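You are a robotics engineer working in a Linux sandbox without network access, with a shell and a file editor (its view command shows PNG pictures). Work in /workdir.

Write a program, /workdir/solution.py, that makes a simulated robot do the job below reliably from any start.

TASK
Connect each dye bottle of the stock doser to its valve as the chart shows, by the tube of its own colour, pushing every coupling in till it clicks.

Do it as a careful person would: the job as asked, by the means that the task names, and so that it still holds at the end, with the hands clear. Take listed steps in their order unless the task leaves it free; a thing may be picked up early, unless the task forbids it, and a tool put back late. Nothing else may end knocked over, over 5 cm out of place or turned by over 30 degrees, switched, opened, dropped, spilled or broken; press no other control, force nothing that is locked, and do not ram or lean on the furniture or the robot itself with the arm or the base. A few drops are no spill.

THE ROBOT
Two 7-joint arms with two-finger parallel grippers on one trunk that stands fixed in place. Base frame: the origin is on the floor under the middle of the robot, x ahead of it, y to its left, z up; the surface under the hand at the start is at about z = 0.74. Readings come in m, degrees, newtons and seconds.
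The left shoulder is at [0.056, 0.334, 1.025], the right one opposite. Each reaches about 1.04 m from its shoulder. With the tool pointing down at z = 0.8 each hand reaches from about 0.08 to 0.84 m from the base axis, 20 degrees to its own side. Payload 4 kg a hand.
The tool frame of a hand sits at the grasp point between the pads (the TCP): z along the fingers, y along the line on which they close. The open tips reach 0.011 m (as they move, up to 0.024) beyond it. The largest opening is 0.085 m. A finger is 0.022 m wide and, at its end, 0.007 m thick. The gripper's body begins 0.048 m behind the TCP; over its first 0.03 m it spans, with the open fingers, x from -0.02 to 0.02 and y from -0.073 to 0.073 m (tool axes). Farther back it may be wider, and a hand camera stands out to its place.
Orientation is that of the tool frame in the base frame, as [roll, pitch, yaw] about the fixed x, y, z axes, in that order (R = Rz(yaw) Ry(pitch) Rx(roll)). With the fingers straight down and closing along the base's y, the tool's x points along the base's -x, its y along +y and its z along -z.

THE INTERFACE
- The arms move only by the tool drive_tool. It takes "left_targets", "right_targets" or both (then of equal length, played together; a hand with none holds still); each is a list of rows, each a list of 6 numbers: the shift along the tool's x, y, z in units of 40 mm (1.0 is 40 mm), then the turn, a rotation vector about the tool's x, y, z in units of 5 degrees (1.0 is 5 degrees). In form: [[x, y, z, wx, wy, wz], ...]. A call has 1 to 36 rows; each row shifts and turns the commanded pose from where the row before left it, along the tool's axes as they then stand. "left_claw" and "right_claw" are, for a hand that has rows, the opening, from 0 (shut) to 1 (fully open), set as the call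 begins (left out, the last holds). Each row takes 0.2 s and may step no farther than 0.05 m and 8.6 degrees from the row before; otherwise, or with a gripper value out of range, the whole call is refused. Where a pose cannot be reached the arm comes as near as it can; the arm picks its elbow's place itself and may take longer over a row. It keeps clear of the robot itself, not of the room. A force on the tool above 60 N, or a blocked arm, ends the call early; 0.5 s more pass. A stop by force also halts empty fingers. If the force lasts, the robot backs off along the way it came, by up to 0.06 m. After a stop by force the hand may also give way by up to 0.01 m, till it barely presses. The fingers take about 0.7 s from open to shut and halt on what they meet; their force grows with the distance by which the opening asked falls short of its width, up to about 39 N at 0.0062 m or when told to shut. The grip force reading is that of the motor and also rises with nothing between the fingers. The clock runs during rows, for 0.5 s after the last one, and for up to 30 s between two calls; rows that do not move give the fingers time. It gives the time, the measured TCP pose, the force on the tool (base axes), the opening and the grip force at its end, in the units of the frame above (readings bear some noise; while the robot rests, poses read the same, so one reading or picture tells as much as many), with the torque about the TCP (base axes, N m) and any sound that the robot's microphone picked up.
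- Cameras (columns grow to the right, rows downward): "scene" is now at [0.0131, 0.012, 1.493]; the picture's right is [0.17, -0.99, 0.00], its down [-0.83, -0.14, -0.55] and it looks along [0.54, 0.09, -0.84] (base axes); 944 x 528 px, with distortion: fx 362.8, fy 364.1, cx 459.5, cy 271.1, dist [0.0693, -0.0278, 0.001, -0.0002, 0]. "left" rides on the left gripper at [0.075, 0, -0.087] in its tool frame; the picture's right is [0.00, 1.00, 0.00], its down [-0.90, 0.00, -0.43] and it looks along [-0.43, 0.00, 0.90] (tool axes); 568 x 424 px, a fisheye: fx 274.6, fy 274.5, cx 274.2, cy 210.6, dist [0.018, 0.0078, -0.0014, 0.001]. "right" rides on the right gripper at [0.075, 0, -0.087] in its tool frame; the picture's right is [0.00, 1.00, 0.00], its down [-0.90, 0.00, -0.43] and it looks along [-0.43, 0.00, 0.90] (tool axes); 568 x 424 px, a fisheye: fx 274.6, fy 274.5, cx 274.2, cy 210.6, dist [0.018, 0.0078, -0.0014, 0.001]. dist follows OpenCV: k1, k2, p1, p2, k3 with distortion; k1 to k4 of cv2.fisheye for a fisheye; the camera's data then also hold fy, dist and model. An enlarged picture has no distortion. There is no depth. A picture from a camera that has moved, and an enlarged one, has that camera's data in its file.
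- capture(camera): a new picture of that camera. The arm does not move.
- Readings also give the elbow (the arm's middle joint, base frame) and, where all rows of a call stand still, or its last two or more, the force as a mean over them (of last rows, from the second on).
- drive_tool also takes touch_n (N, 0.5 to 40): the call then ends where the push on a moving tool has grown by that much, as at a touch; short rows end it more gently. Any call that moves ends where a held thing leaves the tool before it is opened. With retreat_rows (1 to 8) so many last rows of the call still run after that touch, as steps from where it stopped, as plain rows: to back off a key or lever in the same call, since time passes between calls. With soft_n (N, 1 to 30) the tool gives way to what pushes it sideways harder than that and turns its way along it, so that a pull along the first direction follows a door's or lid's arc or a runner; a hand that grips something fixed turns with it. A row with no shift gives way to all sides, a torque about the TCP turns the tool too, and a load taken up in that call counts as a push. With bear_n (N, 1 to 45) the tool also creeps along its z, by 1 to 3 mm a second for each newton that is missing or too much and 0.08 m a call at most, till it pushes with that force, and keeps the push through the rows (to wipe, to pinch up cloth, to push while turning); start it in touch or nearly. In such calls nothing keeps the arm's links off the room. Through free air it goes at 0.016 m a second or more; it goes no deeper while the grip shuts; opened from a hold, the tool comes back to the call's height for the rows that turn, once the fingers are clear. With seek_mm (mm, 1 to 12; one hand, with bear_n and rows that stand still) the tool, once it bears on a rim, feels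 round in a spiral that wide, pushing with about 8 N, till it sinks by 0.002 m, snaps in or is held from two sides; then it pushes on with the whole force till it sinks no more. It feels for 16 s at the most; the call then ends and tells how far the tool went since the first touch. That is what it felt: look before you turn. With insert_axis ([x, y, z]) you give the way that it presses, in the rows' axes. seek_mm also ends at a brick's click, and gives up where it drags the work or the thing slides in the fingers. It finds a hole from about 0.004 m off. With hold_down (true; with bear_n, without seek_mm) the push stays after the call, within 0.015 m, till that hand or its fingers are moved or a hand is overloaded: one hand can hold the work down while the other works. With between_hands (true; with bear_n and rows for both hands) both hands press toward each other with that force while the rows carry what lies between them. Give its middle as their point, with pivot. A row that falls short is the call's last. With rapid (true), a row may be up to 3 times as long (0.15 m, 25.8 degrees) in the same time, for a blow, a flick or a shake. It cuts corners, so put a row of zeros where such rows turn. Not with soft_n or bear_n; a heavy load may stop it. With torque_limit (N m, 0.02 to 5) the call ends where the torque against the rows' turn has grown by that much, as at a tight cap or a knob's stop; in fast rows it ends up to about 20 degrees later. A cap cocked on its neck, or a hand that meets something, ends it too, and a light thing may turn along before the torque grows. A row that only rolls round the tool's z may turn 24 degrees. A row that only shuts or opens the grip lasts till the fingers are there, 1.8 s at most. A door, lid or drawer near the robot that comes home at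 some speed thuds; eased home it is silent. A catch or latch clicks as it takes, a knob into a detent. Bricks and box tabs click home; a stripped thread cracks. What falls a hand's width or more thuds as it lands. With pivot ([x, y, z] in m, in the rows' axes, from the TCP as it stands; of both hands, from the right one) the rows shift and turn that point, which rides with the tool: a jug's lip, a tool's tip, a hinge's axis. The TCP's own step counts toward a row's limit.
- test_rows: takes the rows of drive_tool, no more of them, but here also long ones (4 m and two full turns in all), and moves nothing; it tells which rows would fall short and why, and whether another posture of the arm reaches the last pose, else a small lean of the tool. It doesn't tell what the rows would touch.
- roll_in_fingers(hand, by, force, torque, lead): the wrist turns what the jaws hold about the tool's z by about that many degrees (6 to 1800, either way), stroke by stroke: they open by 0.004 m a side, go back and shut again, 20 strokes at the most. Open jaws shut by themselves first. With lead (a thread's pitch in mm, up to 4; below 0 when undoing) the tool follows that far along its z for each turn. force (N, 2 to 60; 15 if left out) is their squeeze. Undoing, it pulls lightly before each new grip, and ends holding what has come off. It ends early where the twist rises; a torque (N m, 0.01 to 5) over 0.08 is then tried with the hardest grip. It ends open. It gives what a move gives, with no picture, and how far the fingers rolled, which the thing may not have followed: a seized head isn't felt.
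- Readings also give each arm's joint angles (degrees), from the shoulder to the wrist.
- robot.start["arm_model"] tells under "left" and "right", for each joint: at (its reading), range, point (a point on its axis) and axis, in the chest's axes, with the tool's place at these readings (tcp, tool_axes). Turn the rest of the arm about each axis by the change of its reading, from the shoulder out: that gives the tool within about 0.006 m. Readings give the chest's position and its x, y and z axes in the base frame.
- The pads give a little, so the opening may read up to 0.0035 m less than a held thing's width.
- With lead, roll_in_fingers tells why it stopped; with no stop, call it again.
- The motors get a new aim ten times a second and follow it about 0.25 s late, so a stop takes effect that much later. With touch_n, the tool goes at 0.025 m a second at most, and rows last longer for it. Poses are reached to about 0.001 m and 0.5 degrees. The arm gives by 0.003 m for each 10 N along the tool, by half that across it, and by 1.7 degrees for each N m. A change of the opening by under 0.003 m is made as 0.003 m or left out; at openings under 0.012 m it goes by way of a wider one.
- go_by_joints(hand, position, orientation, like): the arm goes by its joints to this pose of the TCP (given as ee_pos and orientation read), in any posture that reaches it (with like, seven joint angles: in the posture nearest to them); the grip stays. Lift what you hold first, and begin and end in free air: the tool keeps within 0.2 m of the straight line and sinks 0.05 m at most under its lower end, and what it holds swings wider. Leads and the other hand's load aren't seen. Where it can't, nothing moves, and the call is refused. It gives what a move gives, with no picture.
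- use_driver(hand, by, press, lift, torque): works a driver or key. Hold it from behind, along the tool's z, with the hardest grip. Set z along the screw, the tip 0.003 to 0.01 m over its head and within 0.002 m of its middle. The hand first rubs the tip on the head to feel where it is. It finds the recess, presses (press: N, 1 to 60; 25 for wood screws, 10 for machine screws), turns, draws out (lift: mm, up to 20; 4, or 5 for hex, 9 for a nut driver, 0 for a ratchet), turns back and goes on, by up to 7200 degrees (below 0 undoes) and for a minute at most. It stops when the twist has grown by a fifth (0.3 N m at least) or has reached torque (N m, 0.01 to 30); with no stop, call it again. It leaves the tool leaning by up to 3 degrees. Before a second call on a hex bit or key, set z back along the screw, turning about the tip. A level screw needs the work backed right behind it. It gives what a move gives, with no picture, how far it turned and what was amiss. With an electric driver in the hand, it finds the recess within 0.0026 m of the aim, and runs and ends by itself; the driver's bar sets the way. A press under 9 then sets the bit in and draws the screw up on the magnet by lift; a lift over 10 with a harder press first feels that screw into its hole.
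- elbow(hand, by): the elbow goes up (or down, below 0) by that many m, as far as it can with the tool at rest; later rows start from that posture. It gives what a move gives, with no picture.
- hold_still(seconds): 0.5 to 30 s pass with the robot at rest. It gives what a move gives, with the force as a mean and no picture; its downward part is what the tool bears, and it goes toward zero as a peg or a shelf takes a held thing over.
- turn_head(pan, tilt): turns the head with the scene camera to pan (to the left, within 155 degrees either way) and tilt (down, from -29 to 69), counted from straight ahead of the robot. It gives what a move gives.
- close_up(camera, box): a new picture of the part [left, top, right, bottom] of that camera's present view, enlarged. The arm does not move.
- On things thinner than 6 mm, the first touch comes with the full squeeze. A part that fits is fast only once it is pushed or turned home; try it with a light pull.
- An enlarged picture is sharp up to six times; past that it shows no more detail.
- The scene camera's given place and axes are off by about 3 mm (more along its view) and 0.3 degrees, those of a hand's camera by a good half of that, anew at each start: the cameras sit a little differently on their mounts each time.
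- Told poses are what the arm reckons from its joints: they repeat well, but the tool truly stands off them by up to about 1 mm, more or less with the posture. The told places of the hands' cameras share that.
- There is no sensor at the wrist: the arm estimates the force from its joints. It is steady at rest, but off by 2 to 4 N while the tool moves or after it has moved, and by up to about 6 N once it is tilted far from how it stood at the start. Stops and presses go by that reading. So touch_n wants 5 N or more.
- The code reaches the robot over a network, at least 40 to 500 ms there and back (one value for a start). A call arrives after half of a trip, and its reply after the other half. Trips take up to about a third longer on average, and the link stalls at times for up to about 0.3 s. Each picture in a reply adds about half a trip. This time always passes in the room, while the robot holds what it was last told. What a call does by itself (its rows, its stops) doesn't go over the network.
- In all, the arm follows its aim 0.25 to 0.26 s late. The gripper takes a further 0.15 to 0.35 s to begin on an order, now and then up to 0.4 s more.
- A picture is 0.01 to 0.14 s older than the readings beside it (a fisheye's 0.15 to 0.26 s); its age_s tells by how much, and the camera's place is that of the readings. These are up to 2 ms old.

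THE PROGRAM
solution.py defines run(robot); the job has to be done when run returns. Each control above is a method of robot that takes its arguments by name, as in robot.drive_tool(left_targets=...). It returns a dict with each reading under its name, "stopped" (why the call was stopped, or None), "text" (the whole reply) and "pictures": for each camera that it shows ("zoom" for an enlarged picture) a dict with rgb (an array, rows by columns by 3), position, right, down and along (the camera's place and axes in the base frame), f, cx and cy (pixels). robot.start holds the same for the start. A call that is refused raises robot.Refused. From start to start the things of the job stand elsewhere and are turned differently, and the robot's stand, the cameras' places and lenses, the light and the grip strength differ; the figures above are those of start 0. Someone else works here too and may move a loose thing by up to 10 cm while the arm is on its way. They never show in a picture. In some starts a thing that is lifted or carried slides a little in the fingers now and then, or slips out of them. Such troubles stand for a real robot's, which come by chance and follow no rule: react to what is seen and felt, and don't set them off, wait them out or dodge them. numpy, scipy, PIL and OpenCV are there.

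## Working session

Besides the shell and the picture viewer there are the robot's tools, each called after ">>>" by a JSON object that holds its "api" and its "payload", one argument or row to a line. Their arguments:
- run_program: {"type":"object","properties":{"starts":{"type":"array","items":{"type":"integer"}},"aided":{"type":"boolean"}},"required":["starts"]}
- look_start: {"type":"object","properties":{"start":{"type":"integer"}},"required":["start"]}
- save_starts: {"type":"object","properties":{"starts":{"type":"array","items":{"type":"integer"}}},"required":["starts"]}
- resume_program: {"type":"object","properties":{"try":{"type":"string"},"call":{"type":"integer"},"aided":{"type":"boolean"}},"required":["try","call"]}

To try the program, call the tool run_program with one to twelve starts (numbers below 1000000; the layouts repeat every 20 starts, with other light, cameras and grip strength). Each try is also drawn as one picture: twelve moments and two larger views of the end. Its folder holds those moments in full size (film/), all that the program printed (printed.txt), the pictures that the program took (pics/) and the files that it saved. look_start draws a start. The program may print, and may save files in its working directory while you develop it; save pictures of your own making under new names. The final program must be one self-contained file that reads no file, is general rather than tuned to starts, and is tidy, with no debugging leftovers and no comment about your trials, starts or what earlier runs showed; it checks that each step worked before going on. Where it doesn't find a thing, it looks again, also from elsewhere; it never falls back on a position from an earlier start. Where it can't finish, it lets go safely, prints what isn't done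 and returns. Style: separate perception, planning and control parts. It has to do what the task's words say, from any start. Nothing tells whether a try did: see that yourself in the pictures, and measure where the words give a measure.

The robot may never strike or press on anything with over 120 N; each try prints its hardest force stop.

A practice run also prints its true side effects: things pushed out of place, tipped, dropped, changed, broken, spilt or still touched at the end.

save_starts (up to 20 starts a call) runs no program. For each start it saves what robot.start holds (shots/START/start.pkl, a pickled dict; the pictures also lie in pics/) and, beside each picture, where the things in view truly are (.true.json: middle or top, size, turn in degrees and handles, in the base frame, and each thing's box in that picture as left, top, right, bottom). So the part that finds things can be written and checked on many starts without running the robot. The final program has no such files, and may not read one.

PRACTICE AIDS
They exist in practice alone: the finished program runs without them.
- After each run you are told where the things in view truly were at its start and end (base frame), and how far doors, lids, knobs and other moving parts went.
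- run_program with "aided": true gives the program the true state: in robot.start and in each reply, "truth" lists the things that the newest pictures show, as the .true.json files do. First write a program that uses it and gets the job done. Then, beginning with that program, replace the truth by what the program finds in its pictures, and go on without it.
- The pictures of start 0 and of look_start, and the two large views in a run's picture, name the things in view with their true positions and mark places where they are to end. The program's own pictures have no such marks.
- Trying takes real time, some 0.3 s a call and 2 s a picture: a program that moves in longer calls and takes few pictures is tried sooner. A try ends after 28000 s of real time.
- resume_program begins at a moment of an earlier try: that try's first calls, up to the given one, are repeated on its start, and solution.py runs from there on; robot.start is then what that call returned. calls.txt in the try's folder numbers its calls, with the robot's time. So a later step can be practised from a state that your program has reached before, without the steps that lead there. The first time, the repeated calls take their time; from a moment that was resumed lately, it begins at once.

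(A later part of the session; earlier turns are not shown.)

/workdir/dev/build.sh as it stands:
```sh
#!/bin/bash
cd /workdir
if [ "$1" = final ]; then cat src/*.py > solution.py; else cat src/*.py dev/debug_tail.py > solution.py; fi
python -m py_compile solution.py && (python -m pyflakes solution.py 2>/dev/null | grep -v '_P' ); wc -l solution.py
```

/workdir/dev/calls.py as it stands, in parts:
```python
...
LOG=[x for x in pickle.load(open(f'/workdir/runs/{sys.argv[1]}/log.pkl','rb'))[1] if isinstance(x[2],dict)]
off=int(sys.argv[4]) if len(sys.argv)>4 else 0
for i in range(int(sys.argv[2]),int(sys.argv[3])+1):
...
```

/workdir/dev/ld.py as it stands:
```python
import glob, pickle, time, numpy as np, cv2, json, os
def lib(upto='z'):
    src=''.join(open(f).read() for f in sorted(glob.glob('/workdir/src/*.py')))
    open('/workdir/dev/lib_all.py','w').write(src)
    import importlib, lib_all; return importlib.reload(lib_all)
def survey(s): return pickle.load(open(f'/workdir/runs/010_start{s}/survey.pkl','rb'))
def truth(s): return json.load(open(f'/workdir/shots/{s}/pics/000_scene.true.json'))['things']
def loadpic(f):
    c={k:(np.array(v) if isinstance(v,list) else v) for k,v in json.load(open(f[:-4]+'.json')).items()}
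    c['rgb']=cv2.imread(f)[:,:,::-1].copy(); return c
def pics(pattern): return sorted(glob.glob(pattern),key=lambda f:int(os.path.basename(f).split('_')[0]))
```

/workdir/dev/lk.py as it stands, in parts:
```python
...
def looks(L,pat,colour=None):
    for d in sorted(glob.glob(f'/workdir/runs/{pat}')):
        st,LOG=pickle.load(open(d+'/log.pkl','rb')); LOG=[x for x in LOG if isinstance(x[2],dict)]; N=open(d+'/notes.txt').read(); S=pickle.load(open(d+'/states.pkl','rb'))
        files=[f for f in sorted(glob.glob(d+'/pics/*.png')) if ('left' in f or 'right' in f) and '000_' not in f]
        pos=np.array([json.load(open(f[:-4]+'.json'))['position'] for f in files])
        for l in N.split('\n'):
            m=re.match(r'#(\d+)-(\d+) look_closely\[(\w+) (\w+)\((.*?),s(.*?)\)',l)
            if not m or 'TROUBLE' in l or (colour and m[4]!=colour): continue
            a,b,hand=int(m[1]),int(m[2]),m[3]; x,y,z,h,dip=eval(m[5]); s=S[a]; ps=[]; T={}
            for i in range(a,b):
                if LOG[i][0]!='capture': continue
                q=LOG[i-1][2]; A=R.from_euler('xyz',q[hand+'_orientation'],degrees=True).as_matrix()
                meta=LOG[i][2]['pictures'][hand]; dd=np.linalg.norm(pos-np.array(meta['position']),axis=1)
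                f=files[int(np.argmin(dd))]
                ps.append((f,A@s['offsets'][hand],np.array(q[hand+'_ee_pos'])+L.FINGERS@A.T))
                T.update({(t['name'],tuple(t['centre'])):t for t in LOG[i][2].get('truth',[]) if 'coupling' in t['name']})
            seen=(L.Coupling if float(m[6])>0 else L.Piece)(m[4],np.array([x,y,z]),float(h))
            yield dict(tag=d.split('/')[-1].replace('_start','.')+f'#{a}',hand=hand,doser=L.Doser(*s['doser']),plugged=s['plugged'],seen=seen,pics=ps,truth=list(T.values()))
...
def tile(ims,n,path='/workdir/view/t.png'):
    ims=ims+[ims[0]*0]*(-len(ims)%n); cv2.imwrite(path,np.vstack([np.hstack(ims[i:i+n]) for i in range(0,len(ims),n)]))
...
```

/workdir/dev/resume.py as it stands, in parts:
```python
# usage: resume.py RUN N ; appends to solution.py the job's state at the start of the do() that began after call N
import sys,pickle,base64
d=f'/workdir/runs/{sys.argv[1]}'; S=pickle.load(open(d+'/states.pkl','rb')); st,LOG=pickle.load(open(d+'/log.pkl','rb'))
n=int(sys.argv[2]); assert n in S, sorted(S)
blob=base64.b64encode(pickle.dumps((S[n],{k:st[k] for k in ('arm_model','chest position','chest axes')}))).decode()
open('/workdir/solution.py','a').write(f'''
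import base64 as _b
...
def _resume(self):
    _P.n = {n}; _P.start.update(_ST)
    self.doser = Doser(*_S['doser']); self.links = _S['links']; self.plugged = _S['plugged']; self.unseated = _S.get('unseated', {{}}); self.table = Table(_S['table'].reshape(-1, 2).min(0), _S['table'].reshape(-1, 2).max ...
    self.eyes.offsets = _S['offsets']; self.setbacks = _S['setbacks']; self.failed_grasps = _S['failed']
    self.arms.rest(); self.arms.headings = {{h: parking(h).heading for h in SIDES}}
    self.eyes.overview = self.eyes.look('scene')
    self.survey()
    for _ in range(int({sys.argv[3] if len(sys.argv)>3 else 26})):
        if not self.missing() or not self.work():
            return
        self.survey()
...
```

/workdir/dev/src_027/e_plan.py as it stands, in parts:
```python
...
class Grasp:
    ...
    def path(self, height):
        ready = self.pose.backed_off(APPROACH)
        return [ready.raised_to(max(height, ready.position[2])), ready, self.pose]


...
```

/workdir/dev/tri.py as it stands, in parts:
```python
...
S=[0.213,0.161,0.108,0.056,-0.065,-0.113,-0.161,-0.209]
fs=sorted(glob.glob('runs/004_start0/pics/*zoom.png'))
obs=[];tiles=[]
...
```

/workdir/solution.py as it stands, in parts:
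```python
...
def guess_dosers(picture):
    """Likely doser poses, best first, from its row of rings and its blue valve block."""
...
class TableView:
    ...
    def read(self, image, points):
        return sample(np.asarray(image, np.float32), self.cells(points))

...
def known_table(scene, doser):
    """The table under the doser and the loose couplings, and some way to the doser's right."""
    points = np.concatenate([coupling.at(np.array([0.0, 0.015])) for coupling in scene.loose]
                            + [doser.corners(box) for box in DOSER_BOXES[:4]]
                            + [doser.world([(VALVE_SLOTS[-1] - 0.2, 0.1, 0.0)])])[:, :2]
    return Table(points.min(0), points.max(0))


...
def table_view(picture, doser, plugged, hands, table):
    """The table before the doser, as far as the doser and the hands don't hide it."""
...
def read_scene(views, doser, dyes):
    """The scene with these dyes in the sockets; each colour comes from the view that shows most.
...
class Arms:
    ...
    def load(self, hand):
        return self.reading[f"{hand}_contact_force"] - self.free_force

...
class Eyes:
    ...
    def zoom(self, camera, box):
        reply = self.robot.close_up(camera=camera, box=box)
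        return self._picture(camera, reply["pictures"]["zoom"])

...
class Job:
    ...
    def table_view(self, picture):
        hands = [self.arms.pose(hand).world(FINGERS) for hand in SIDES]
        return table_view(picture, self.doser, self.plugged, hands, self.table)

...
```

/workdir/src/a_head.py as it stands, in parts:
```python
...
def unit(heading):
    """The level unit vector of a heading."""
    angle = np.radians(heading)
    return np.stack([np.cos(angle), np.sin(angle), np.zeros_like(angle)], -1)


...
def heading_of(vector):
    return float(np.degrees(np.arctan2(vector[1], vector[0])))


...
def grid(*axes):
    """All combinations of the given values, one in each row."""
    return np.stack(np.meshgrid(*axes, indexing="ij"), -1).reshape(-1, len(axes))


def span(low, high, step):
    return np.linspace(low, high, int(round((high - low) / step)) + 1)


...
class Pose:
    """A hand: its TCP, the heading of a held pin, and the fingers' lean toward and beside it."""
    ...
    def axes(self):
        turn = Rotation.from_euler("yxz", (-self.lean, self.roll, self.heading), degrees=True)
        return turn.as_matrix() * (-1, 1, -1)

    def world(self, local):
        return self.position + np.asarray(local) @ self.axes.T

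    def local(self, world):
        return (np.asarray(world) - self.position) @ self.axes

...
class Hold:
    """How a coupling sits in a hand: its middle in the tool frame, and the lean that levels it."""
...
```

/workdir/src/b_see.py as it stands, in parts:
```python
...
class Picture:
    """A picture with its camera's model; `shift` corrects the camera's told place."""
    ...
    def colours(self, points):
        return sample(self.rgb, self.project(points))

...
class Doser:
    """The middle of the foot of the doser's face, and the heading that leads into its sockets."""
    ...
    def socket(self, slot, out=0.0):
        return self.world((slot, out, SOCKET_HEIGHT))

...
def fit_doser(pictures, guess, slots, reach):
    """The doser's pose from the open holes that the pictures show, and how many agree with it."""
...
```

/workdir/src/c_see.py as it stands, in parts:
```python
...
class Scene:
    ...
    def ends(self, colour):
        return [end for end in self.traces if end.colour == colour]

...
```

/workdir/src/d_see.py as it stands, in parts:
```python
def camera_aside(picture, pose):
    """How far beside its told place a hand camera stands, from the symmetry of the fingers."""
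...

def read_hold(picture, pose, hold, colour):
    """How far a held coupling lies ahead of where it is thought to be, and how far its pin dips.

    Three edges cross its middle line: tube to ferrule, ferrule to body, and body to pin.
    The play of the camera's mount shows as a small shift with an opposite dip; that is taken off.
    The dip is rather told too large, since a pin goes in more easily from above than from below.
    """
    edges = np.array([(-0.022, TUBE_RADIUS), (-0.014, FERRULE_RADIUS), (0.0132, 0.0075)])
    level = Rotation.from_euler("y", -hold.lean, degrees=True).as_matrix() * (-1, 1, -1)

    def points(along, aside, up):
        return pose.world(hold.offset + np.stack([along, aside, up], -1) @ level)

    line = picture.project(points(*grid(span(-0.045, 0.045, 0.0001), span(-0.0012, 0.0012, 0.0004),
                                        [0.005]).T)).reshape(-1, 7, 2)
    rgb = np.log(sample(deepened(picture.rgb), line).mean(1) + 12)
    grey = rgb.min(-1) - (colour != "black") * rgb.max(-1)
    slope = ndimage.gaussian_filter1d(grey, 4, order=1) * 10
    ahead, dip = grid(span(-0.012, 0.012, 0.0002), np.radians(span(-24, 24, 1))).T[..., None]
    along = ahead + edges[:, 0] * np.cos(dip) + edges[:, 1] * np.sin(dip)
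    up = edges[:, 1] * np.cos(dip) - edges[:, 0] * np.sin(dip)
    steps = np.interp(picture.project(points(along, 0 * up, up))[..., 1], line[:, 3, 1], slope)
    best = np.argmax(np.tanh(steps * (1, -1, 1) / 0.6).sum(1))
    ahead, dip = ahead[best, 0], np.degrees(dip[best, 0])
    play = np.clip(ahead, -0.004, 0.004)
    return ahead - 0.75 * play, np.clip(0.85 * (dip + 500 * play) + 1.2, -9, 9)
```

```bash
cd /workdir/dev; cat > t_h10.py <<'E'
from lk import *; L=lib()
import inspect
src=inspect.getsource(L.read_hold).replace("return ahead - 0.75 * play, np.clip(0.85 * (dip + 500 * play) + 1.2, -9, 9)","return ahead,dip,0.85 * (dip + 500 * play) + 1.2,np.tanh(steps * (1, -1, 1) / 0.6)[best]")
ns=dict(vars(L)); exec(src,ns)
d='/workdir/runs/028_start110/pics/'
C=np.array([[0,1,0],[-.9024,0,-.4308],[-.4308,0,.9024]]).T
for n,col,slot in (('043','black',-.1135),('096','black',.054),('145','yellow',-.0655),('189','yellow',.158),('239','blue',.106),('291','blue',.106),('373','blue',.106),('478','blue',.106),('565','blue',-.2095),('785','red',-.1615),('840','blue',.106)):
    pic=L.Picture(loadpic(d+n+'_zoom.png')); A=pic.axes@C.T
    hd=L.heading_of(A[:,1])-90; lean,roll=np.degrees(np.arcsin([A[:,2]@L.unit(hd),A[2,1]]))
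    P=L.Pose(pic.position-A@[.075,0,-.087],hd,lean,0.)
    pic.position=pic.position+L.camera_aside(pic,P)*P.axes[:,1]
    D=L.Doser(*(np.array([0.62,-0.121])-0.06*L.unit(-8.)[:2]),-8.)
    D2,c=L.fit_doser([pic],D,[slot],0.016)
    hold=L.Hold(P.local(D2.socket(slot,L.PIN_TIP+L.VIEW_GAP))*(1,0,1),lean)
    a,dip,out,sc=ns['read_hold'](pic,P,L.Hold(hold.offset*(0,0,1),lean),col)
    print(n,col,'lean %.1f'%lean,'z %.4f'%P.position[2],np.round(hold.offset*1e3,1),c,np.round(D.local(D2.socket(slot))*1e3,1),'raw ahead %.1f dip %.0f out %.1f'%(a*1e3,dip,out),np.round(sc,2))
E
python t_h10.py
```

```text
043 black lean 11.9 z 0.7896 [ 3.3 -0.  16.3] 1 [-113.2    4.6   33. ] raw ahead -0.8 dip 2 out 2.6 [0.79 0.44 0.86]
096 black lean 12.3 z 0.7912 [ 4.5  0.  17.7] 1 [53.5  5.3 33. ] raw ahead 0.2 dip 1 out 2.1 [0.75 0.5  0.85]
145 yellow lean 11.6 z 0.7901 [ 3.5 -0.  16.8] 1 [-65.2   4.5  33. ] raw ahead 0.0 dip 1 out 2.0 [0.8  0.87 0.94]
189 yellow lean 12.0 z 0.7916 [ 4.1 -0.  18.2] 1 [157.9   5.9  33. ] raw ahead 0.6 dip 0 out 1.5 [0.73 0.86 0.93]
239 blue lean 6.7 z 0.7933 [-5.3  0.  21. ] 1 [105.6  -5.4  33. ] raw ahead 1.8 dip -1 out 1.1 [0.76 0.82 0.89]
291 blue lean 11.8 z 0.7894 [-3.5 -0.  17.5] 1 [105.6  -6.3  33. ] raw ahead -2.0 dip 2 out 2.0 [0.73 0.77 0.84]
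373 blue lean 11.5 z 0.7894 [-5.5 -0.  17.9] 1 [105.6  -6.4  33. ] raw ahead 0.6 dip -4 out -1.9 [0.82 0.8  0.88]
478 blue lean 12.2 z 0.7893 [-5.8 -0.  17.9] 1 [105.2  -6.5  33. ] raw ahead 1.0 dip 0 out 1.6 [0.67 0.74 0.84]
565 blue lean 12.2 z 0.7894 [ 4.7  0.  15.8] 1 [-209.2    3.    33. ] raw ahead -1.2 dip -3 out -1.9 [0.78 0.78 0.9 ]
785 red lean 12.3 z 0.7919 [ 3.9 -0.  18.5] 1 [-161.1    3.    33. ] raw ahead 0.2 dip 0 out 1.3 [0.66 0.77 0.87]
840 blue lean 11.9 z 0.7888 [-5.5 -0.  17.4] 1 [105.2  -6.5  33. ] raw ahead 2.8 dip -4 out -1.0 [0.66 0.77 0.81]
```

```bash
cd /workdir/dev; cat > resume2.py <<'E'
# usage: resume2.py RUN CALL "slot:colour ..." ROUNDS ; state rebuilt from the pictures of a run without logs
import sys,pickle,base64; from ld import *; L=lib()
from collections import Counter
d=f'/workdir/runs/{sys.argv[1]}'; n=int(sys.argv[2])
Z=pics(d+'/pics/*zoom.png'); ov=L.Picture(loadpic([f for f in pics(d+'/pics/*scene.png')][1]))
guess=L.guess_dosers(ov)[0]; D0,_=L.fit_doser([L.Picture(loadpic(Z[0]))],guess,L.SLOTS,0.012)
C=np.array([[0,1,0],[-.9024,0,-.4308],[-.4308,0,.9024]]).T; off={'scene':np.zeros(3)}; P=[]
for h,f in zip(('left','right'),Z[1:3]):
    pic=L.Picture(loadpic(f)); A=pic.axes@C.T; hd=L.heading_of(A[:,1])-90
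    pose=L.Pose(pic.position-A@[.075,0,-.087],hd,np.degrees(np.arcsin(A[:,2]@L.unit(hd))))
    a=L.camera_aside(pic,pose); off[h]=np.array([0,a,0.]); pic.position+=a*pose.axes[:,1]; P.append(pic)
D,c=L.fit_doser(P,D0,L.SLOTS,0.016); off['scene']+=(D.x-D0.x,D.y-D0.y,0); print(D0,D,c,off)
sc=L.read_scene([L.table_view(L.Picture(loadpic(Z[3]),off['scene']),D,{},[],None)],D,{}); T=L.known_table(sc,D)
links={'red':(.21,-.1615),'yellow':(.158,-.0655),'blue':(.106,-.2095),'black':(.054,-.1135)}
plug={}
for w in sys.argv[3].split():
    c=dict(k='black',y='yellow',b='blue',r='red')[w[0]]
    for e in w[1:]: plug[links[c]['BV'.index(e)]]=c
st=pickle.load(open('/workdir/runs/027_start210/log.pkl','rb'))[0]
S=dict(doser=(D.x,D.y,D.heading),links=links,plugged=plug,table=np.array([T.low,T.high]),offsets=off,setbacks=Counter(),failed=[])
blob=base64.b64encode(pickle.dumps((S,{k:st[k] for k in ('arm_model','chest position','chest axes')}))).decode()
t=open('resume.py').read(); t=t[t.index("open('/workdir/solution.py','a')"):].replace('sys.argv[3] if len(sys.argv)>3 else 26','sys.argv[4]')
exec(t)
E
grep -n close_up ../runs/028_start110/calls.txt | head -14 | tr '\n' ';'; cd ..; dev/build.sh; cd dev; python resume2.py 028_start110 184 "kBV yBV" 2
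```

```text
6:6 11.0 s close_up;9:9 17.6 s close_up;13:13 26.0 s close_up;15:15 29.7 s close_up;34:34 63.5 s close_up;58:58 109.3 s close_up;77:77 148.0 s close_up;100:100 198.7 s close_up;119:119 237.4 s close_up;138:138 283.3 s close_up;158:158 332.1 s close_up;184:184 394.5 s close_up;204:204 432.4 s close_up;213:213 477.1 s close_up;1940 solution.py
Doser(x=np.float64(0.5610309659457035), y=np.float64(-0.11671520189811446), heading=np.float64(-7.753513562758829)) Doser(x=np.float64(0.5610684688404719), y=np.float64(-0.1125812265631335), heading=np.float64(-8.901301639049047)) 4 {'scene': array([3.75028948e-05, 4.13397533e-03, 0.00000000e+00]), 'left': array([ 0.    , -0.0002,  0.    ]), 'right': array([ 0.    , -0.0028,  0.    ])}
resume at call 184
```

>>> {"api": "resume_program", "payload": {
  "try": "028_start110",
  "call": 184,
  "aided": true
}}

```text
start 110: the program ran to its end; ended at 531 s after 53 calls; force stops 0; side effects: none; picture: runs/029_start110/film.png
truly, at the start (base frame, m): red dosing tube middle [0.276, -0.033, 0.743]; red coupling middle [0.258, 0.123, 0.748], turned -2.0 degrees; red coupling middle [0.276, 0.125, 0.748], turned 9.0 degrees; yellow dosing tube middle [0.263, -0.046, 0.743]; yellow coupling middle [0.306, -0.199, 0.748], turned -9.0 degrees; yellow coupling middle [0.272, -0.205, 0.748], turned -93.0 degrees; blue dosing tube middle [0.404, -0.036, 0.75]; blue coupling middle [0.373, 0.118, 0.748], turned -164.0 degrees; blue coupling middle [0.413, 0.121, 0.75], turned -177.0 degrees; black dosing tube middle [0.362, -0.043, 0.745]; black coupling middle [0.489, -0.142, 0.748], turned 154.0 degrees; black coupling middle [0.433, -0.188, 0.748], turned 174.0 degrees; stock doser middle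 [0.62, -0.121, 0.812], turned -98.0 degrees; tube chart middle [0.852, -0.093, 0.873], turned -91.0 degrees
truly, at the end (base frame, m): red dosing tube middle [0.374, -0.047, 0.749]; red coupling middle [0.369, 0.076, 0.755], turned -129.0 degrees; red coupling middle [0.339, 0.124, 0.749], turned -167.0 degrees; yellow dosing tube middle [0.452, -0.039, 0.756]; yellow coupling middle [0.549, -0.177, 0.773], turned 68.0 degrees; yellow coupling middle [0.579, 0.044, 0.773], turned 84.0 degrees; blue dosing tube middle [0.384, -0.045, 0.747]; blue coupling middle [0.361, 0.117, 0.748], turned 176.0 degrees; blue coupling middle [0.532, 0.029, 0.749], turned 147.0 degrees; black dosing tube middle [0.415, -0.121, 0.755]; black coupling middle [0.543, -0.225, 0.773], turned 7.0 degrees; black coupling middle [0.565, -0.059, 0.773], turned 82.0 degrees
Not done: the red tube at its bottle, the red tube at its valve, the blue tube at its bottle, the blue tube at its valve.
```

```bash
cd /workdir; cut -c1-330 runs/029_start110/notes.txt; python - <<'E'
import pickle,numpy as np
st,LOG=pickle.load(open('runs/029_start110/log.pkl','rb'))
for i,(n,kw,q) in enumerate(LOG):
    if n=='drive_tool' and 18<i<34:
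        T=[(t['centre'],t['tilt']) for t in q.get('truth',[]) if t['name']=='blue coupling']
        print(i+185,len(kw['left_targets']),{k:v for k,v in kw.items() if 'targets' not in k and k!='insert_axis'},q['left_ee_pos'],q['left_contact_force'],q['left_width'],T)
E
```

```text
#187-188 survey[] -> None plugged [-0.1135, -0.0655, 0.054, 0.158] red(0.328,0.076,0.7485,139,0,s1.40)L104 red(0.340,0.116,0.7485,91,0,s1.40)L9 blue(0.387,0.110,0.7485,92,0,s1.43)L104 blue(0.359,0.106,0.7485,82,0,s1.46)L104
#188-189 choose_hand[<plug blue(0.387,0.110,0.7485,92,0,s1.43) 0.106>] -> [left [P(0.3275,0.1084,0.8650,91.5,0.0) P(0.3856,0.1799,0.8650,91.5,0.0) P(0.4474,0.1115,0.8650,91.5,0.0)] True] 
  #190 doser truth ([0.62, -0.121, 0.812], -98.0)
#189-199 look_closely[left blue(0.387,0.110,0.7485,92,0,s1.43) [P(0.3275,0.1084,0.8650,91.5,0.0) P(0.3856,0.1799,0.8650,91.5,0.0) P(0.4474,0.1115,0.8650,91.5,0.0)]] -> close sink 0.0 standoff 0.0
#199-200 choose_grasp[left <plug blue(0.387,0.110,0.7485,92,0,s1.43) 0.106> 628xG(r8.5,d4.0,l8,r22,o26,c1.14)] -> G(r8.5,d4.0,l8,r22,o26,c1.14) 
#200-204 pick[left G(r8.5,d4.0,l8,r22,o26,c1.14)] -> None P(0.3965,0.1032,0.7717,90.8,7.9) w0.0158 g38.9 F[0.8, 0.1, 0.9] t423.5 err(-1.9,-0.4,5.6,tilt90,dip-1)
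#204-206 carry[left P(0.5006,0.0028,0.7933,-7.8,6.9)] -> None P(0.5003,0.0026,0.7934,-7.9,7.2) w0.0158 g38.8 F[0.7, 0.1, 2.5] t435.3
#206-208 check_hold[left H(-0.8,20.6,6.9) blue] -> [pic H(-1.2,20.6,8.0)] geo err(-1.7,-0.7,4.7,tilt89,dip-0) new err(-1.3,-0.7,4.4,tilt89,dip1) read [0.00045 1.115]
  #210 t=442.3 stopped in row 5 (left hand): the force on the tool changed by as much as was asked; the commanded pose now lies on the row's line, as far along as the tool got ["stopped in row 5 (left hand): the force on the tool changed by as much as was asked; the commanded pose now lies on the row's line, as far along as the 
  #211 t=444.5 stopped in row 1 (left hand): the held thing left the tool; the commanded pose is now the measured one ['the left tool went since the first touch: [0.0062, -0.0003, 0.0035]', 'stopped in row 1 (left hand): the held thing left the tool; the commanded pose is now the measured one']
#209-211 enter[left D(0.5665,-0.1140,-7.78) 0.106 H(-1.2,20.6,8.0)] -> False P(0.5313,-0.0018,0.7962,-8.0,7.7) w0.0 g29.8 F[-0.2, -1.3, -1.3] t444.5
#211-213 comes_out[left H(-1.2,20.6,8.0)] -> True P(0.4991,0.0026,0.7949,-8.1,7.7) w0.0 g29.3 F[2.1, -0.8, 1.4] t452.6
#211-213 leave_in[left 0.106] TROUBLE the blue coupling did not go home P(0.4991,0.0026,0.7949,-8.1,7.7) w0.0 g29.3 F[2.1, -0.8, 1.4] t452.6
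#204-213 plug_in[left <plug blue(0.387,0.110,0.7485,92,0,s1.43) 0.106> H(-0.8,20.6,6.9)] TROUBLE the blue coupling did not go home P(0.4991,0.0026,0.7949,-8.1,7.7) w0.0 g29.3 F[2.1, -0.8, 1.4] t452.6
#189-213 do[<plug blue(0.387,0.110,0.7485,92,0,s1.43) 0.106> left [P(0.3275,0.1084,0.8650,91.5,0.0) P(0.3856,0.1799,0.8650,91.5,0.0) P(0.4474,0.1115,0.8650,91.5,0.0)] True] TROUBLE the blue coupling did not go home 
#213-214 let_go[left] -> None P(0.4991,0.0026,0.7950,-8.1,7.7) w0.0099 g0.1 F[2.2, -0.8, 1.5] t454.3
#214-216 withdraw[left] -> None P(0.3975,0.4794,1.0206,45.1,0.1) w0.0851 g0.1 F[-0.1, -0.6, 1.0] t479.9
#216-217 survey[] -> None plugged [-0.1135, -0.0655, 0.054, 0.158] red(0.341,0.113,0.7485,92,0,s1.46)L104 red(0.380,0.068,0.7485,134,0,s1.47)L102 blue(0.359,0.107,0.7485,86,0,s1.47)L104 blue(0.527,0.028,0.7485,18,0,s1.22)L104
#217-218 choose_hand[<plug blue(0.359,0.107,0.7485,86,0,s1.47) 0.106>] -> [left [P(0.2996,0.1114,0.8650,86.2,0.0) P(0.3640,0.1773,0.8650,86.2,0.0) P(0.4193,0.1035,0.8650,86.2,0.0)] True] 
#218-228 look_closely[left blue(0.359,0.107,0.7485,86,0,s1.47) [P(0.2996,0.1114,0.8650,86.2,0.0) P(0.3640,0.1773,0.8650,86.2,0.0) P(0.4193,0.1035,0.8650,86.2,0.0)]] -> close sink 0.0 standoff 0.0
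#228-229 choose_grasp[left <plug blue(0.359,0.107,0.7485,86,0,s1.47) 0.106> 614xG(r3.0,d3.0,l0,r0,o16,c2.08)] -> G(r3.0,d3.0,l0,r0,o16,c2.08) 
#229-233 pick[left G(r3.0,d3.0,l0,r0,o16,c2.08)] TROUBLE the fingers did not shut cleanly on the blue tube's end P(0.3612,0.1394,0.7744,85.8,0.4) w0.0 g31.3 F[2.1, 0.2, 0.9] t506.3 err(33.5,0.9,5.9,tilt87,dip0)
#218-233 do[<plug blue(0.359,0.107,0.7485,86,0,s1.47) 0.106> left [P(0.2996,0.1114,0.8650,86.2,0.0) P(0.3640,0.1773,0.8650,86.2,0.0) P(0.4193,0.1035,0.8650,86.2,0.0)] True] TROUBLE the fingers did not shut cleanly on the blue tube's end 
#233-234 let_go[left] -> None P(0.3611,0.1394,0.7743,85.8,0.4) w0.0099 g0.1 F[2.1, 0.1, 0.5] t508.0
#234-236 withdraw[left] -> None P(0.4009,0.4793,1.0199,45.2,0.1) w0.0851 g0.0 F[-0.4, -1.5, 1.2] t529.8
#236-237 survey[] -> None plugged [-0.1135, -0.0655, 0.054, 0.158] red(0.341,0.114,0.7485,90,0,s1.41)L102 red(0.381,0.069,0.7485,133,0,s1.47)L102 blue(0.362,0.108,0.7485,88,0,s1.41)L104 blue(0.527,0.027,0.7485,18,0,s1.21)L104
cpu 7
204 2 {'left_claw': 0.0} [0.3965, 0.1032, 0.7717] [0.8, 0.1, 0.9] 0.0158 [([0.358, 0.115, 0.748], 90), ([0.387, 0.12, 0.748], 90)]
205 24 {'touch_n': 14} [0.5001, 0.0038, 0.8347] [-0.4, -0.6, 1.5] 0.0158 [([0.359, 0.117, 0.748], 90), ([0.517, 0.002, 0.809], 89)]
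206 2 {'touch_n': 14} [0.5003, 0.0026, 0.7934] [0.7, 0.1, 2.5] 0.0158 [([0.358, 0.117, 0.749], 90), ([0.517, 0.001, 0.768], 89)]
209 11 {} [0.5225, -0.0011, 0.7927] [1.2, -0.6, 2.3] 0.0158 [([0.358, 0.117, 0.748], 90), ([0.539, -0.003, 0.768], 90)]
210 12 {'touch_n': 10} [0.525, -0.0014, 0.7927] [-2.2, 0.6, 1.3] 0.0158 [([0.359, 0.117, 0.748], 90), ([0.542, -0.003, 0.768], 90)]
211 1 {'bear_n': 10, 'seek_mm': 6} [0.5313, -0.0018, 0.7962] [-0.2, -1.3, -1.3] 0.0 [([0.359, 0.117, 0.748], 90), ([0.532, 0.029, 0.749], 79)]
212 24 {'touch_n': 10} [0.5078, 0.0012, 0.7957] [1.2, -0.9, 0.8] 0.0 [([0.359, 0.117, 0.748], 90), ([0.532, 0.029, 0.749], 79)]
213 8 {'touch_n': 10} [0.4991, 0.0026, 0.7949] [2.1, -0.8, 1.4] 0.0 [([0.359, 0.117, 0.748], 90), ([0.532, 0.029, 0.749], 79)]
214 2 {'left_claw': 0.11764705882352941} [0.4991, 0.0026, 0.795] [2.2, -0.8, 1.5] 0.0099 [([0.359, 0.117, 0.748], 90), ([0.532, 0.029, 0.749], 79)]
215 1 {'touch_n': 14} [0.4974, 0.0032, 0.8102] [-0.2, -0.5, 0.7] 0.0099 [([0.359, 0.117, 0.748], 90), ([0.532, 0.029, 0.749], 79)]
216 19 {'touch_n': 14, 'left_claw': 1.0} [0.3975, 0.4794, 1.0206] [-0.1, -0.6, 1.0] 0.0851 [([0.359, 0.117, 0.748], 90), ([0.532, 0.029, 0.749], 79)]
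```

```bash
cd /workdir/dev; cat t_sink.py; python - <<'E'
import glob,re,numpy as np
R=[]
for d in sorted(glob.glob('/workdir/runs/02[0-7]_*')):
    try: N=open(d+'/notes.txt').read().split('\n')
    except: continue
    for h in ('left','right'):
        S=[(float(m[1]),float(m[2])) for l in N for m in [re.search(r'look_closely\['+h+r'.*sink (\S+) standoff (\S+)',l)] if m]
        Z=[float(m[1]) for l in N for m in [re.search(r'pick\['+h+r' G\(r8.5.*err\(.*?,.*?,(.*?),',l)] if m]
        if S: R.append((S[-1][1],d[-12:],h,[s for s,_ in S[:6]],Z[:6]))
for r in sorted(R): print(r)
E
```

```text
# replays the close looks of a run with the running height correction
from lk import *; L=lib()
from collections import defaultdict
S=defaultdict(float)
for k in looks(L,sys.argv[1]):
    key=(k['tag'].split('#')[0],k['hand']); V=[]
    for f,o,g in k['pics']:
        P=L.Picture(loadpic(f),o); P.position-=S[key]*P.axes[:,2]
        V.append(L.TableView(P,k['seen'].centre,0.115,0.0006,[g,*L.doser_blockers(k['doser'],())]))
    c=L.CloseView(V,k['seen'].centre); S[key]+=0.6*c.sink; out=''
    if isinstance(k['seen'],L.Coupling):
        f=c.coupling_like(k['seen'])
        if f:
            t=min([t for t in k['truth'] if t['name']==f.colour+' coupling'],key=lambda t:L.level_distance(t['centre'],f.at(0.0115))); e=(f.at(0.0115)-t['centre'])*1e3
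            G=L.ranked_grasps(c,L.coupling_handles(f,c),f.heading,[],f)
            out='err %.1f %.1f %.1f ztrue %.1f'%(e@L.unit(f.heading),e@L.unit(f.heading+90),e[2],(t['centre'][2]-0.7485)*1e3)+(' r%.1f c%.1f'%(G[0].handle.radius*1e3,G[0].cost) if G else ' none')
    print(k['tag'],k['hand'],'sink %.1f -> %.1f'%(c.sink*1e3,S[key]*1e3),out)
(-1.6, '/026_start96', 'right', [-1.4, -0.8, 0.9, -1.5, -0.5, -0.3], [0.5, -0.5, -0.5, -0.5, -0.5, -0.5])
(-1.2, '/025_start45', 'left', [-1.7, -0.9, -0.3, 0.1, 0.5, 0.3], [0.5, 0.5, 0.5, 0.5, -0.5, -0.5])
(-0.9, '/025_start47', 'right', [-0.9, -1.5, -0.3, -0.8, -0.7, 0.6], [0.5, -0.5, 0.5, 1.4, 0.5, 0.5])
(-0.7, '027_start205', 'left', [-0.3, -0.3, 0.0, -0.3, -0.3, 0.1], [-0.5, -0.5, 0.5, 0.5, -0.5])
(-0.2, '027_start215', 'left', [-0.1, 0.9, -0.3, 0.0, 1.5, 0.3], [0.5])
(-0.1, '/025_start45', 'right', [1.3, -1.4], [0.5, 0.5])
(0.0, '/026_start68', 'left', [0.0], [4.4])
(0.2, '/026_start75', 'right', [1.7, -0.9, 0.0, -0.6, 0.6, 0.0], [0.5, -0.5, 0.5, 0.5, 0.5, -1.7])
(0.3, '027_start211', 'right', [2.0, 0.9, -1.9, -0.6], [-0.5, -0.5, 0.5])
(0.4, '/026_start85', 'right', [0.8, -0.2, 0.0, 0.0], [-0.5, -0.5])
(0.5, '/025_start53', 'left', [0.3, 0.6], [0.5, -0.5])
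(0.5, '/025_start77', 'right', [2.5, 0.9, -2.9, 0.6, -0.3], [-0.5, -0.5, 2.2, -0.5, 0.5])
(0.5, '/026_start80', 'right', [1.9, -1.7, -0.6, 1.3], [-0.5, 0.5, 0.5, 0.5])
(0.5, '/026_start85', 'left', [0.3, 0.0, -0.9, 0.3, 0.9, 0.2], [0.5, -0.5, -0.5, -0.5, -0.5])
(0.5, '027_start204', 'left', [0.0, 0.9, 0.0], [0.2, 0.5, -0.3])
(0.5, '027_start209', 'left', [0.9, 0.0], [0.5])
(0.6, '027_start207', 'right', [1.9, 0.3, 0.8, -2.0, 0.0, 0.9], [-0.5, -0.5, 0.8, -0.5, 0.5, -0.5])
(0.7, '/026_start92', 'right', [2.3, -0.6, -1.1, 0.6], [-0.5, 0.5, -0.5, 0.5])
(0.7, '/026_start96', 'left', [1.1], [-0.5])
(0.8, '/026_start80', 'left', [1.0, -0.5, 2.0, -1.1], [-0.5, -0.5, 0.7, 0.5])
(0.9, '/026_start66', 'right', [2.3, 1.1, -1.9, -0.3, -0.3, 0.6], [-0.5, 0.5, 0.5, -0.5, -0.5, -0.5])
(1.0, '027_start214', 'right', [2.9, 2.4, -2.3, -0.6, -0.3, 0.0], [-0.5, -0.5, -2.5, -0.5, -0.5, 0.5])
(1.1, '/025_start52', 'right', [2.3, 0.7, -0.9, -0.4], [-0.5, -0.5, 0.5, 0.5])
(1.1, '/025_start64', 'left', [-0.9, 3.8, -1.1], [0.7, 0.5])
(1.2, '/026_start55', 'right', [2.0, -0.3, -0.4, 0.0, 0.8, 0.0], [-0.5, -0.5, 0.5, 0.5, 0.5, 0.6])
(1.2, '/026_start93', 'right', [1.7, 0.6, 0.2, -0.7, 0.3, 0.0], [0.5, -0.5, 0.5, 0.5, 0.5])
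(1.3, '/025_start55', 'right', [2.3, -1.1, 0.2, 0.3, 1.3, -0.8], [-0.5, -0.5, 0.5, 0.5, -0.5, 2.4])
(1.3, '/026_start93', 'left', [1.2, 1.0, 0.0, 0.0, 0.0, 0.0], [0.5, 0.5, 2.0])
(1.4, '027_start214', 'left', [2.3, 0.0, 0.0, 0.0], [-0.5, 0.5, -1.2])
(1.6, '027_start201', 'right', [1.7, 0.9, 0.1, 0.0], [0.5, -0.5, -0.5, 1.4])
(1.7, '/025_start77', 'left', [1.1, 0.3, 1.5], [0.5, 0.5, -0.5])
(1.7, '/026_start66', 'left', [1.4, 1.5], [0.5, 0.5])
(1.7, '027_start210', 'left', [2.0, 0.0, 0.0, 0.0, 0.0, 0.8], [-0.5, -0.5])
(1.7, '027_start215', 'right', [2.9, 0.7, -0.1, -0.6, 0.6, -0.6], [-0.5, 0.5, -0.5, 0.5, -0.5, -0.3])
(1.8, '/025_start64', 'right', [1.4, 1.1, 0.3, 0.9, -0.3, 0.0], [-0.5, 0.5, -0.5, 0.5, -0.5, -0.5])
(1.9, '/025_start40', 'left', [1.4, 0.3, 0.6, 0.9], [0.5, 0.5, -0.5, 0.5])
(1.9, '/026_start63', 'right', [2.1, -0.3, -0.1, 0.1, 0.6, 0.8], [0.5, 0.5, 0.5, -0.5, 0.5])
(1.9, '027_start201', 'left', [1.0, -0.6, 7.7, -1.9, 0.0, 0.0], [0.5, -0.3, 0.5, 0.7, -0.5])
(1.9, '027_start218', 'left', [2.3, 0.9], [0.5, -0.5])
(2.0, '/025_start49', 'right', [2.6, 0.0, -0.8, 0.6, 0.7, 0.0], [0.5, 0.7, 0.8, -0.5, 0.5, 1.3])
(2.0, '027_start205', 'right', [2.6, 0.7], [-0.5, -0.5])
(2.0, '027_start219', 'left', [1.4, 1.9, 0.0], [0.5, -0.5, 2.0])
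(2.1, '/025_start40', 'right', [1.7, 0.3, 0.0, 1.5], [-0.5, 0.5, 0.5, 0.7])
(2.1, '/025_start63', 'right', [2.5, 0.0, -1.1, 0.5, 0.9, 0.7], [-0.5, -0.5, 0.5, -0.5, -0.5])
(2.1, '027_start202', 'right', [1.9, 0.7, -0.6, 1.0, -1.5, -0.0], [0.5, 0.5, 0.5, -0.5, 0.5, 0.5])
(2.2, '/025_start47', 'left', [2.0, 1.7], [-0.5, -0.5])
(2.2, '/025_start76', 'left', [2.9, 0.8], [0.5, -0.5])
(2.2, '/026_start97', 'left', [2.0, 1.6, 0.0, 0.0], [-0.5, 0.5, 1.3])
(2.3, '027_start218', 'right', [2.6, -0.6, -1.5, 0.8, 1.1, 0.9], [-1.5, 0.7, -0.5, -0.5, -0.5, -0.5])
(2.3, '027_start219', 'right', [3.5, 1.7, -0.2, -2.1, -0.5, 0.0], [0.5, 0.5, -0.5, -0.5, 0.5, 0.5])
(2.5, '/025_start53', 'right', [3.1, 1.3, -0.2, -0.6, 0.6, 0.0], [-0.5, 0.5, -0.5, 0.5, 0.5, -0.5])
(2.6, '/025_start61', 'left', [2.5, 2.3, -0.3, 0.0, 0.8, 0.0], [-0.5, 0.5, -0.5, -0.1, 0.8, 0.5])
(2.6, '027_start209', 'right', [3.7, 0.5, -1.1, 0.3, 0.3, 0.9], [-0.5, 0.5, 0.5, 0.5, -0.5, 1.1])
(2.7, '/025_start76', 'right', [2.0, 2.4, -1.1, 0.0, 0.3, -0.3], [-0.5, 0.5, -0.5, 0.5, -0.5, -0.5])
(2.8, '/026_start97', 'right', [4.5, 1.7, -2.3, 0.3, 0.5], [0.5, -0.5, -0.1, -0.5, 0.5])
(2.8, '027_start204', 'right', [1.7, 0.9, 0.0, -0.3, 0.3, -1.0], [-0.5, 0.5, 0.5, 0.2, 0.5, -0.5])
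(2.9, '/025_start52', 'left', [2.0, 1.1, 1.1, 0.6], [0.5, -0.5, 0.5, -0.5])
(2.9, '/025_start61', 'right', [3.4, 2.3, 0.0, -0.9], [0.5, -0.5, 0.5])
(2.9, '/026_start49', 'right', [1.2, 0.0, 1.0, 0.6, -0.3, 0.6], [-0.5, 0.7, 0.5, 0.5, -0.5, 0.5])
(2.9, '/026_start92', 'left', [1.7, 1.2, 0.8, 1.1], [-0.5, 0.5, 0.5, 0.5])
(3.1, '/025_start63', 'left', [3.7, 1.4, 0.0, 0.0, 0.0, 0.0], [0.5, 1.4])
(3.6, '/026_start63', 'left', [3.4, 0.7, 1.5, 0.3], [-0.5, -0.5, -0.5])
(3.7, '027_start202', 'left', [4.0, 2.0, 0.2], [-0.5, -1.5])
(3.9, '/025_start49', 'left', [6.5], [0.5])
(3.9, '027_start207', 'left', [4.8, 1.7], [0.5, -0.5])
(3.9, '027_start210', 'right', [2.8, 0.6, 1.4, -0.3, 0.6, -0.1], [0.5, 0.5, 0.5, -0.5, -0.5, -0.4])
(4.3, '/026_start75', 'left', [3.3, 2.6, 1.2], [0.5])
(5.5, '/026_start68', 'right', [5.8, 2.6, 0.0, -0.6, 1.5, 0.3], [0.5, -0.5, 0.5, -0.5, -0.5, -0.5])
(6.4, '/026_start49', 'left', [6.4, 0.0, 4.3], [0.5, 0.8, 0.5])
(7.4, '027_start211', 'left', [5.4, 3.7, 1.2, 0.0, 2.0], [-0.5, -0.5, 0.5, -1.1, 0.5])
(8.3, '/026_start55', 'left', [7.1, 3.6, 1.2, 1.7, 0.3], [0.5, 0.5])
(8.5, '/025_start55', 'left', [6.6, 3.2, 2.0, 0.0, 0.9, 0.0], [0.5])
```

```bash
cd /workdir/dev; cat > t_seat0.py <<'E'
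from lk import *; L=lib(); import pickle
links={'red':(.21,-.1615),'yellow':(.158,-.0655),'blue':(.106,-.2095),'black':(.054,-.1135)}
ALL={s:c for c,v in links.items() for s in v}; K=[]
for d in sorted(glob.glob('/workdir/runs/0[12]*')):
    tag=d.split('/')[-1].replace('_start','.')
    if tag[:3]<'014' or tag[:3]=='029': continue
    Z=pics(d+'/pics/*zoom.png'); F=[f for f in Z if json.load(open(f[:-4]+'.json'))['position'][2]>1.3]
    if len(F)<9: continue
    if os.path.exists(d+'/states.pkl'):
        S=pickle.load(open(d+'/states.pkl','rb')); s=S[max(S)]
        LOG=[x for x in pickle.load(open(d+'/log.pkl','rb'))[1] if isinstance(x[2],dict)]
        T=[x for x in LOG if x[0]=='close_up' and x[1]['camera']=='scene'][-1][2].get('truth',[])
        T=[t for t in T if 'coupling' in t['name']]
        if len(T)!=8 or any(abs(t['centre'][2]-.773)>.003 for t in T): continue
        D=L.Doser(*s['doser']); P=D.local([t['centre'] for t in T]); P=P[np.argsort(-P[:,0])]
        r=P[:,1]-np.polyval(np.polyfit(P[:,0],P[:,1],1),P[:,0])
        K.append(dict(tag=tag,file=F[-1],doser=s['doser'],off=s['offsets']['scene'],true=r-np.median(r)))
    elif tag[:3]=='028' and tag!='028.110':
        ov=L.Picture(loadpic(pics(d+'/pics/*scene.png')[1])); D0,_=L.fit_doser([L.Picture(loadpic(Z[0]))],L.guess_dosers(ov)[0],L.SLOTS,0.012)
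        K.append(dict(tag=tag,file=F[-1],doser=(D0.x,D0.y,D0.heading),off=np.zeros(3),true=np.array([0,0,0,0,0,.007*(tag=='028.104'),0,0])))
pickle.dump(K,open('/tmp/ends.pkl','wb')); print(len(K))
for k in K:
    if np.abs(k['true']).max()>.0013: print(k['tag'],np.round(k['true']*1e3,1))
E
python t_seat0.py; python - <<'E'
from lk import *; L=lib(); import pickle
K=pickle.load(open('/tmp/ends.pkl','rb')); ims=[]
for k in K[-11:][:7]:
    pic=L.Picture(loadpic(k['file']),k['off']); D=L.Doser(*k['doser'])
    im=pic.colours(D.world(L.grid(L.span(-0.03,0.075,.0004),L.span(.25,-.25,-.0004),[L.SOCKET_HEIGHT])[:,[1,0,2]])).reshape(-1,1251,3)
    im=np.uint8(im[:,:,::-1]).copy(); cv2.putText(im,k['tag'],(4,20),0,.6,(255,0,255),2); ims.append(im)
tile(ims[2:],1)
E
```

```text
66
018.10 [ 1.6  1.1  0.7 -0.7 -1.9 -3.  -4.1  8. ]
020.29 [ 0.7  0.9 -0.1  0.1 -0.2 -0.1  2.4 -0.4]
021.49 [-0.  -0.1 -0.4  1.5  0.1  0.4 -0.2  0. ]
025.53 [ 1.3 -0.6 -0.1  0.  -0.   0.  -0.1  0.9]
025.64 [-0.2  0.2  0.4 -0.4  2.1  0.3 -0.5 -0.4]
027.207 [-0.3 -0.   1.4 -0.3 -0.3  0.4  0.2  0. ]
028.104 [0. 0. 0. 0. 0. 7. 0. 0.]
```

View /workdir/view/t.png

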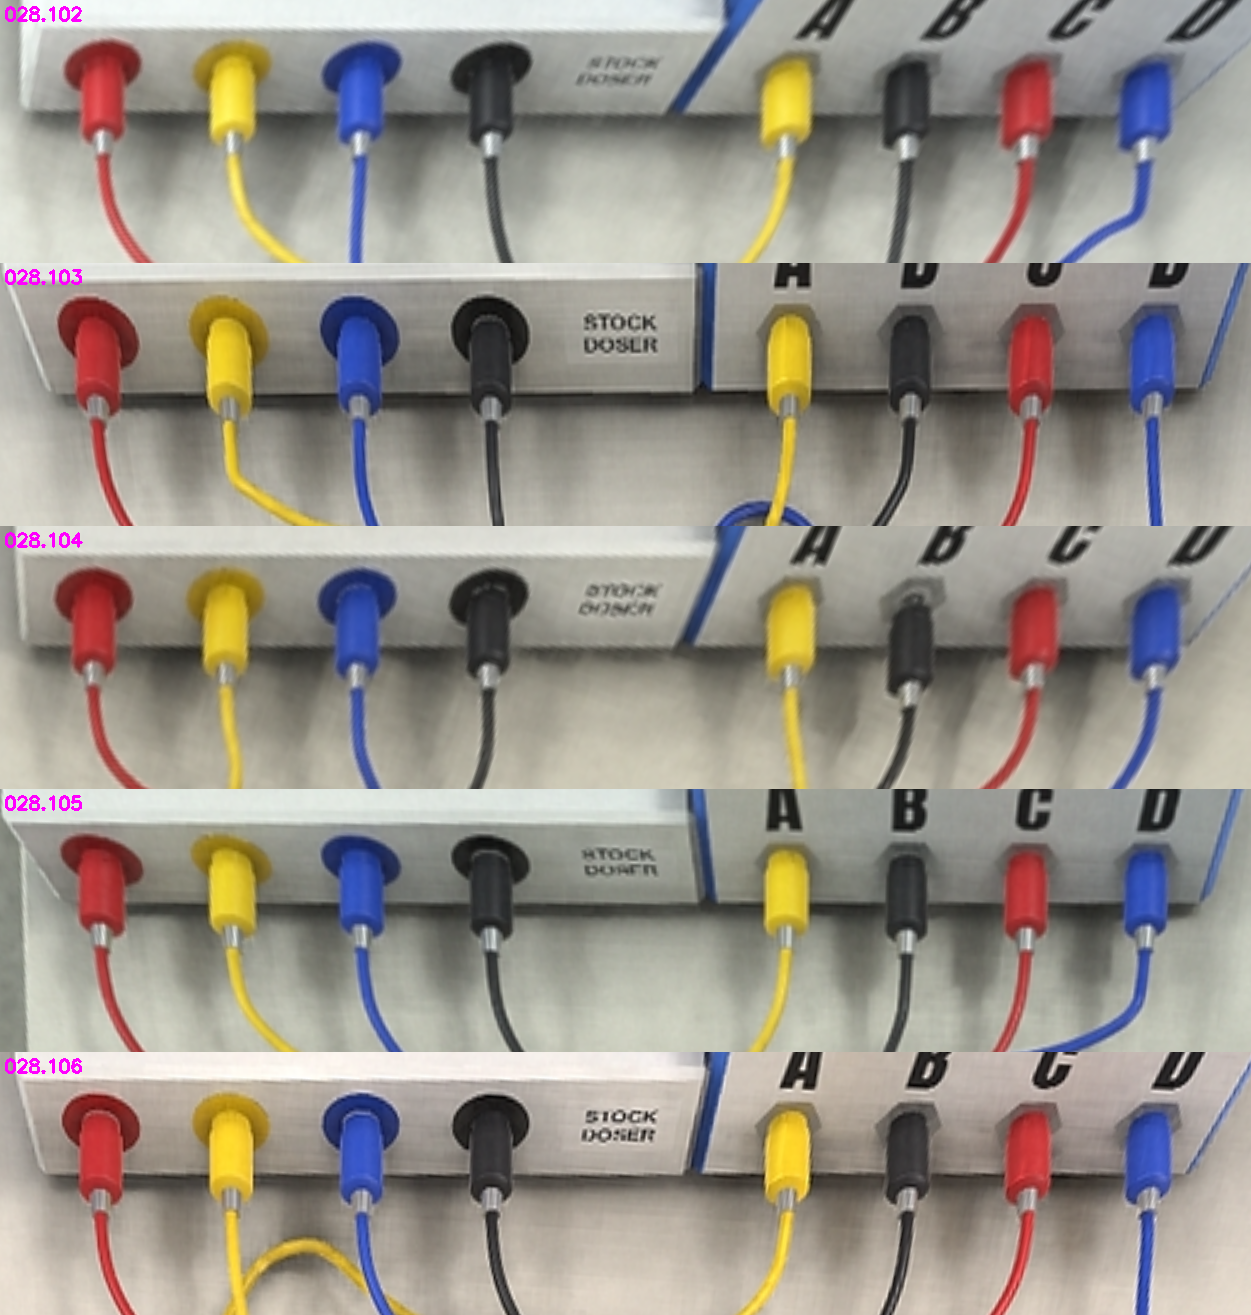

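```bash
cd /workdir/dev; python - <<'E'
from lk import *; L=lib(); import pickle
for run,col,slot in (('020_start29','red',-.1615),('025_start64','yellow',-.0655),('021_start49','black',.054),('027_start207','blue',.106),('018_start10','blue',-.2095)):
    LOG=[x for x in pickle.load(open(f'/workdir/runs/{run}/log.pkl','rb'))[1] if isinstance(x[2],dict)]
    S=pickle.load(open(f'/workdir/runs/{run}/states.pkl','rb')); D=L.Doser(*S[min(S)]['doser']); last=None; out=[]; dz=None
    for i,(n,kw,q) in enumerate(LOG):
        for t in q.get('truth',[]):
            if t['name']=='stock doser': dz=D.local(t['centre'])[1]
        for t in q.get('truth',[]):
            if t['name']==col+' coupling':
                p=D.local(t['centre'])
                if abs(p[0]-slot)<.012 and p[1]<.025 and abs(p[2]-.033)<.003:
                    v=round((p[1])*1e3,1); s=[w for w in ('snap','click') if w in q['text']]
                    if v!=last or s: out.append(f'{i}:{v}/{dz*1e3:.0f}{s or ""}'); last=v
    print(run,' '.join(out))
E
```

```text
020_start29 342:24.9/-63 343:22.9/-63 345:22.0/-63 346:21.0/-63 350:20.0/-63 484:24.9/-63 485:22.9/-63 486:22.0/-63 487:21.0/-63 489:16.9/-63 490:15.9/-63 491:14.9/-63 492:13.9/-63 494:12.9/-63 495:11.9/-63 496:11.8/-63 497:6.8/-63 499:5.8/-63 501:4.9/-63 502:5.7/-63 515:5.8/-63 518:5.7/-63 520:4.7/-63 525:3.7/-63 526:1.7/-64 528:0.7/-65 530:-0.2/-66 531:-2.2/-67 532:-3.2/-67 533:-5.2/-68 534:-6.2/-69 535:-8.2/-70 536:-7.2/-70 537:-6.2/-70 556:-7.2/-70 560:-8.2/-70 562:-15.2/-74 567:-14.1/-74 591:-15.1/-74 594:-17.1/-75 595:-19.0/-76 597:-25.1/-80 601:-25.0/-80
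025_start64 147:20.4/-62 148:19.5/-62 149:18.5/-62 151:15.4/-62 152:13.4/-62 155:13.2/-62 156:13.4/-62 157:12.2/-62 159:10.3/-62 160:6.1/-62 161:5.2/-62 162:3.0/-62 163:2.0/-62 164:1.0/-62['snap'] 165:2.0/-62 208:2.0/-62['snap'] 272:2.0/-62['snap'] 316:2.0/-62['snap'] 386:2.0/-62['snap'] 427:2.0/-63['snap']
021_start49 74:21.6/-62 75:20.4/-62 76:19.4/-62 78:14.4/-62 79:13.4/-62 84:12.4/-62 85:11.4/-62 109:4.3/-62 110:2.3/-62['snap'] 149:2.3/-62['snap'] 181:2.2/-62 189:2.2/-62['snap'] 276:1.2/-62 279:1.2/-62['snap'] 323:1.2/-62['snap'] 418:0.2/-64 421:0.2/-64['snap'] 486:0.2/-64['snap']
027_start207 245:23.6/-64 246:20.6/-64 247:19.6/-64 248:18.7/-64 250:14.6/-64 251:13.6/-64 252:12.6/-64 254:11.6/-64 256:10.6/-64 261:1.5/-64['snap'] 304:1.5/-64['snap'] 367:1.5/-64['snap'] 409:1.5/-64['snap']
018_start10 223:23.2/-62 224:22.3/-62 225:21.3/-62 227:18.2/-62 228:16.2/-62 229:15.2/-62 234:11.1/-64 235:10.1/-64 236:7.0/-65 238:4.9/-67 239:2.8/-67 240:0.8/-68 241:-1.3/-69 242:-4.4/-71 246:-3.4/-71 247:-1.3/-71 255:-2.3/-71 256:-4.4/-72 257:-6.5/-73 262:-5.6/-73 263:-5.4/-73 269:-5.6/-73 270:-6.5/-73 271:-7.5/-74 272:-10.5/-75 276:-9.7/-75 278:-9.5/-75 285:-10.6/-75 286:-12.6/-75 287:-14.7/-76 292:-13.7/-76 293:-13.6/-76 294:-13.7/-76 340:-13.7/-76['snap'] 381:-13.7/-77['snap'] 419:-13.6/-77 421:-13.6/-77['snap']
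```

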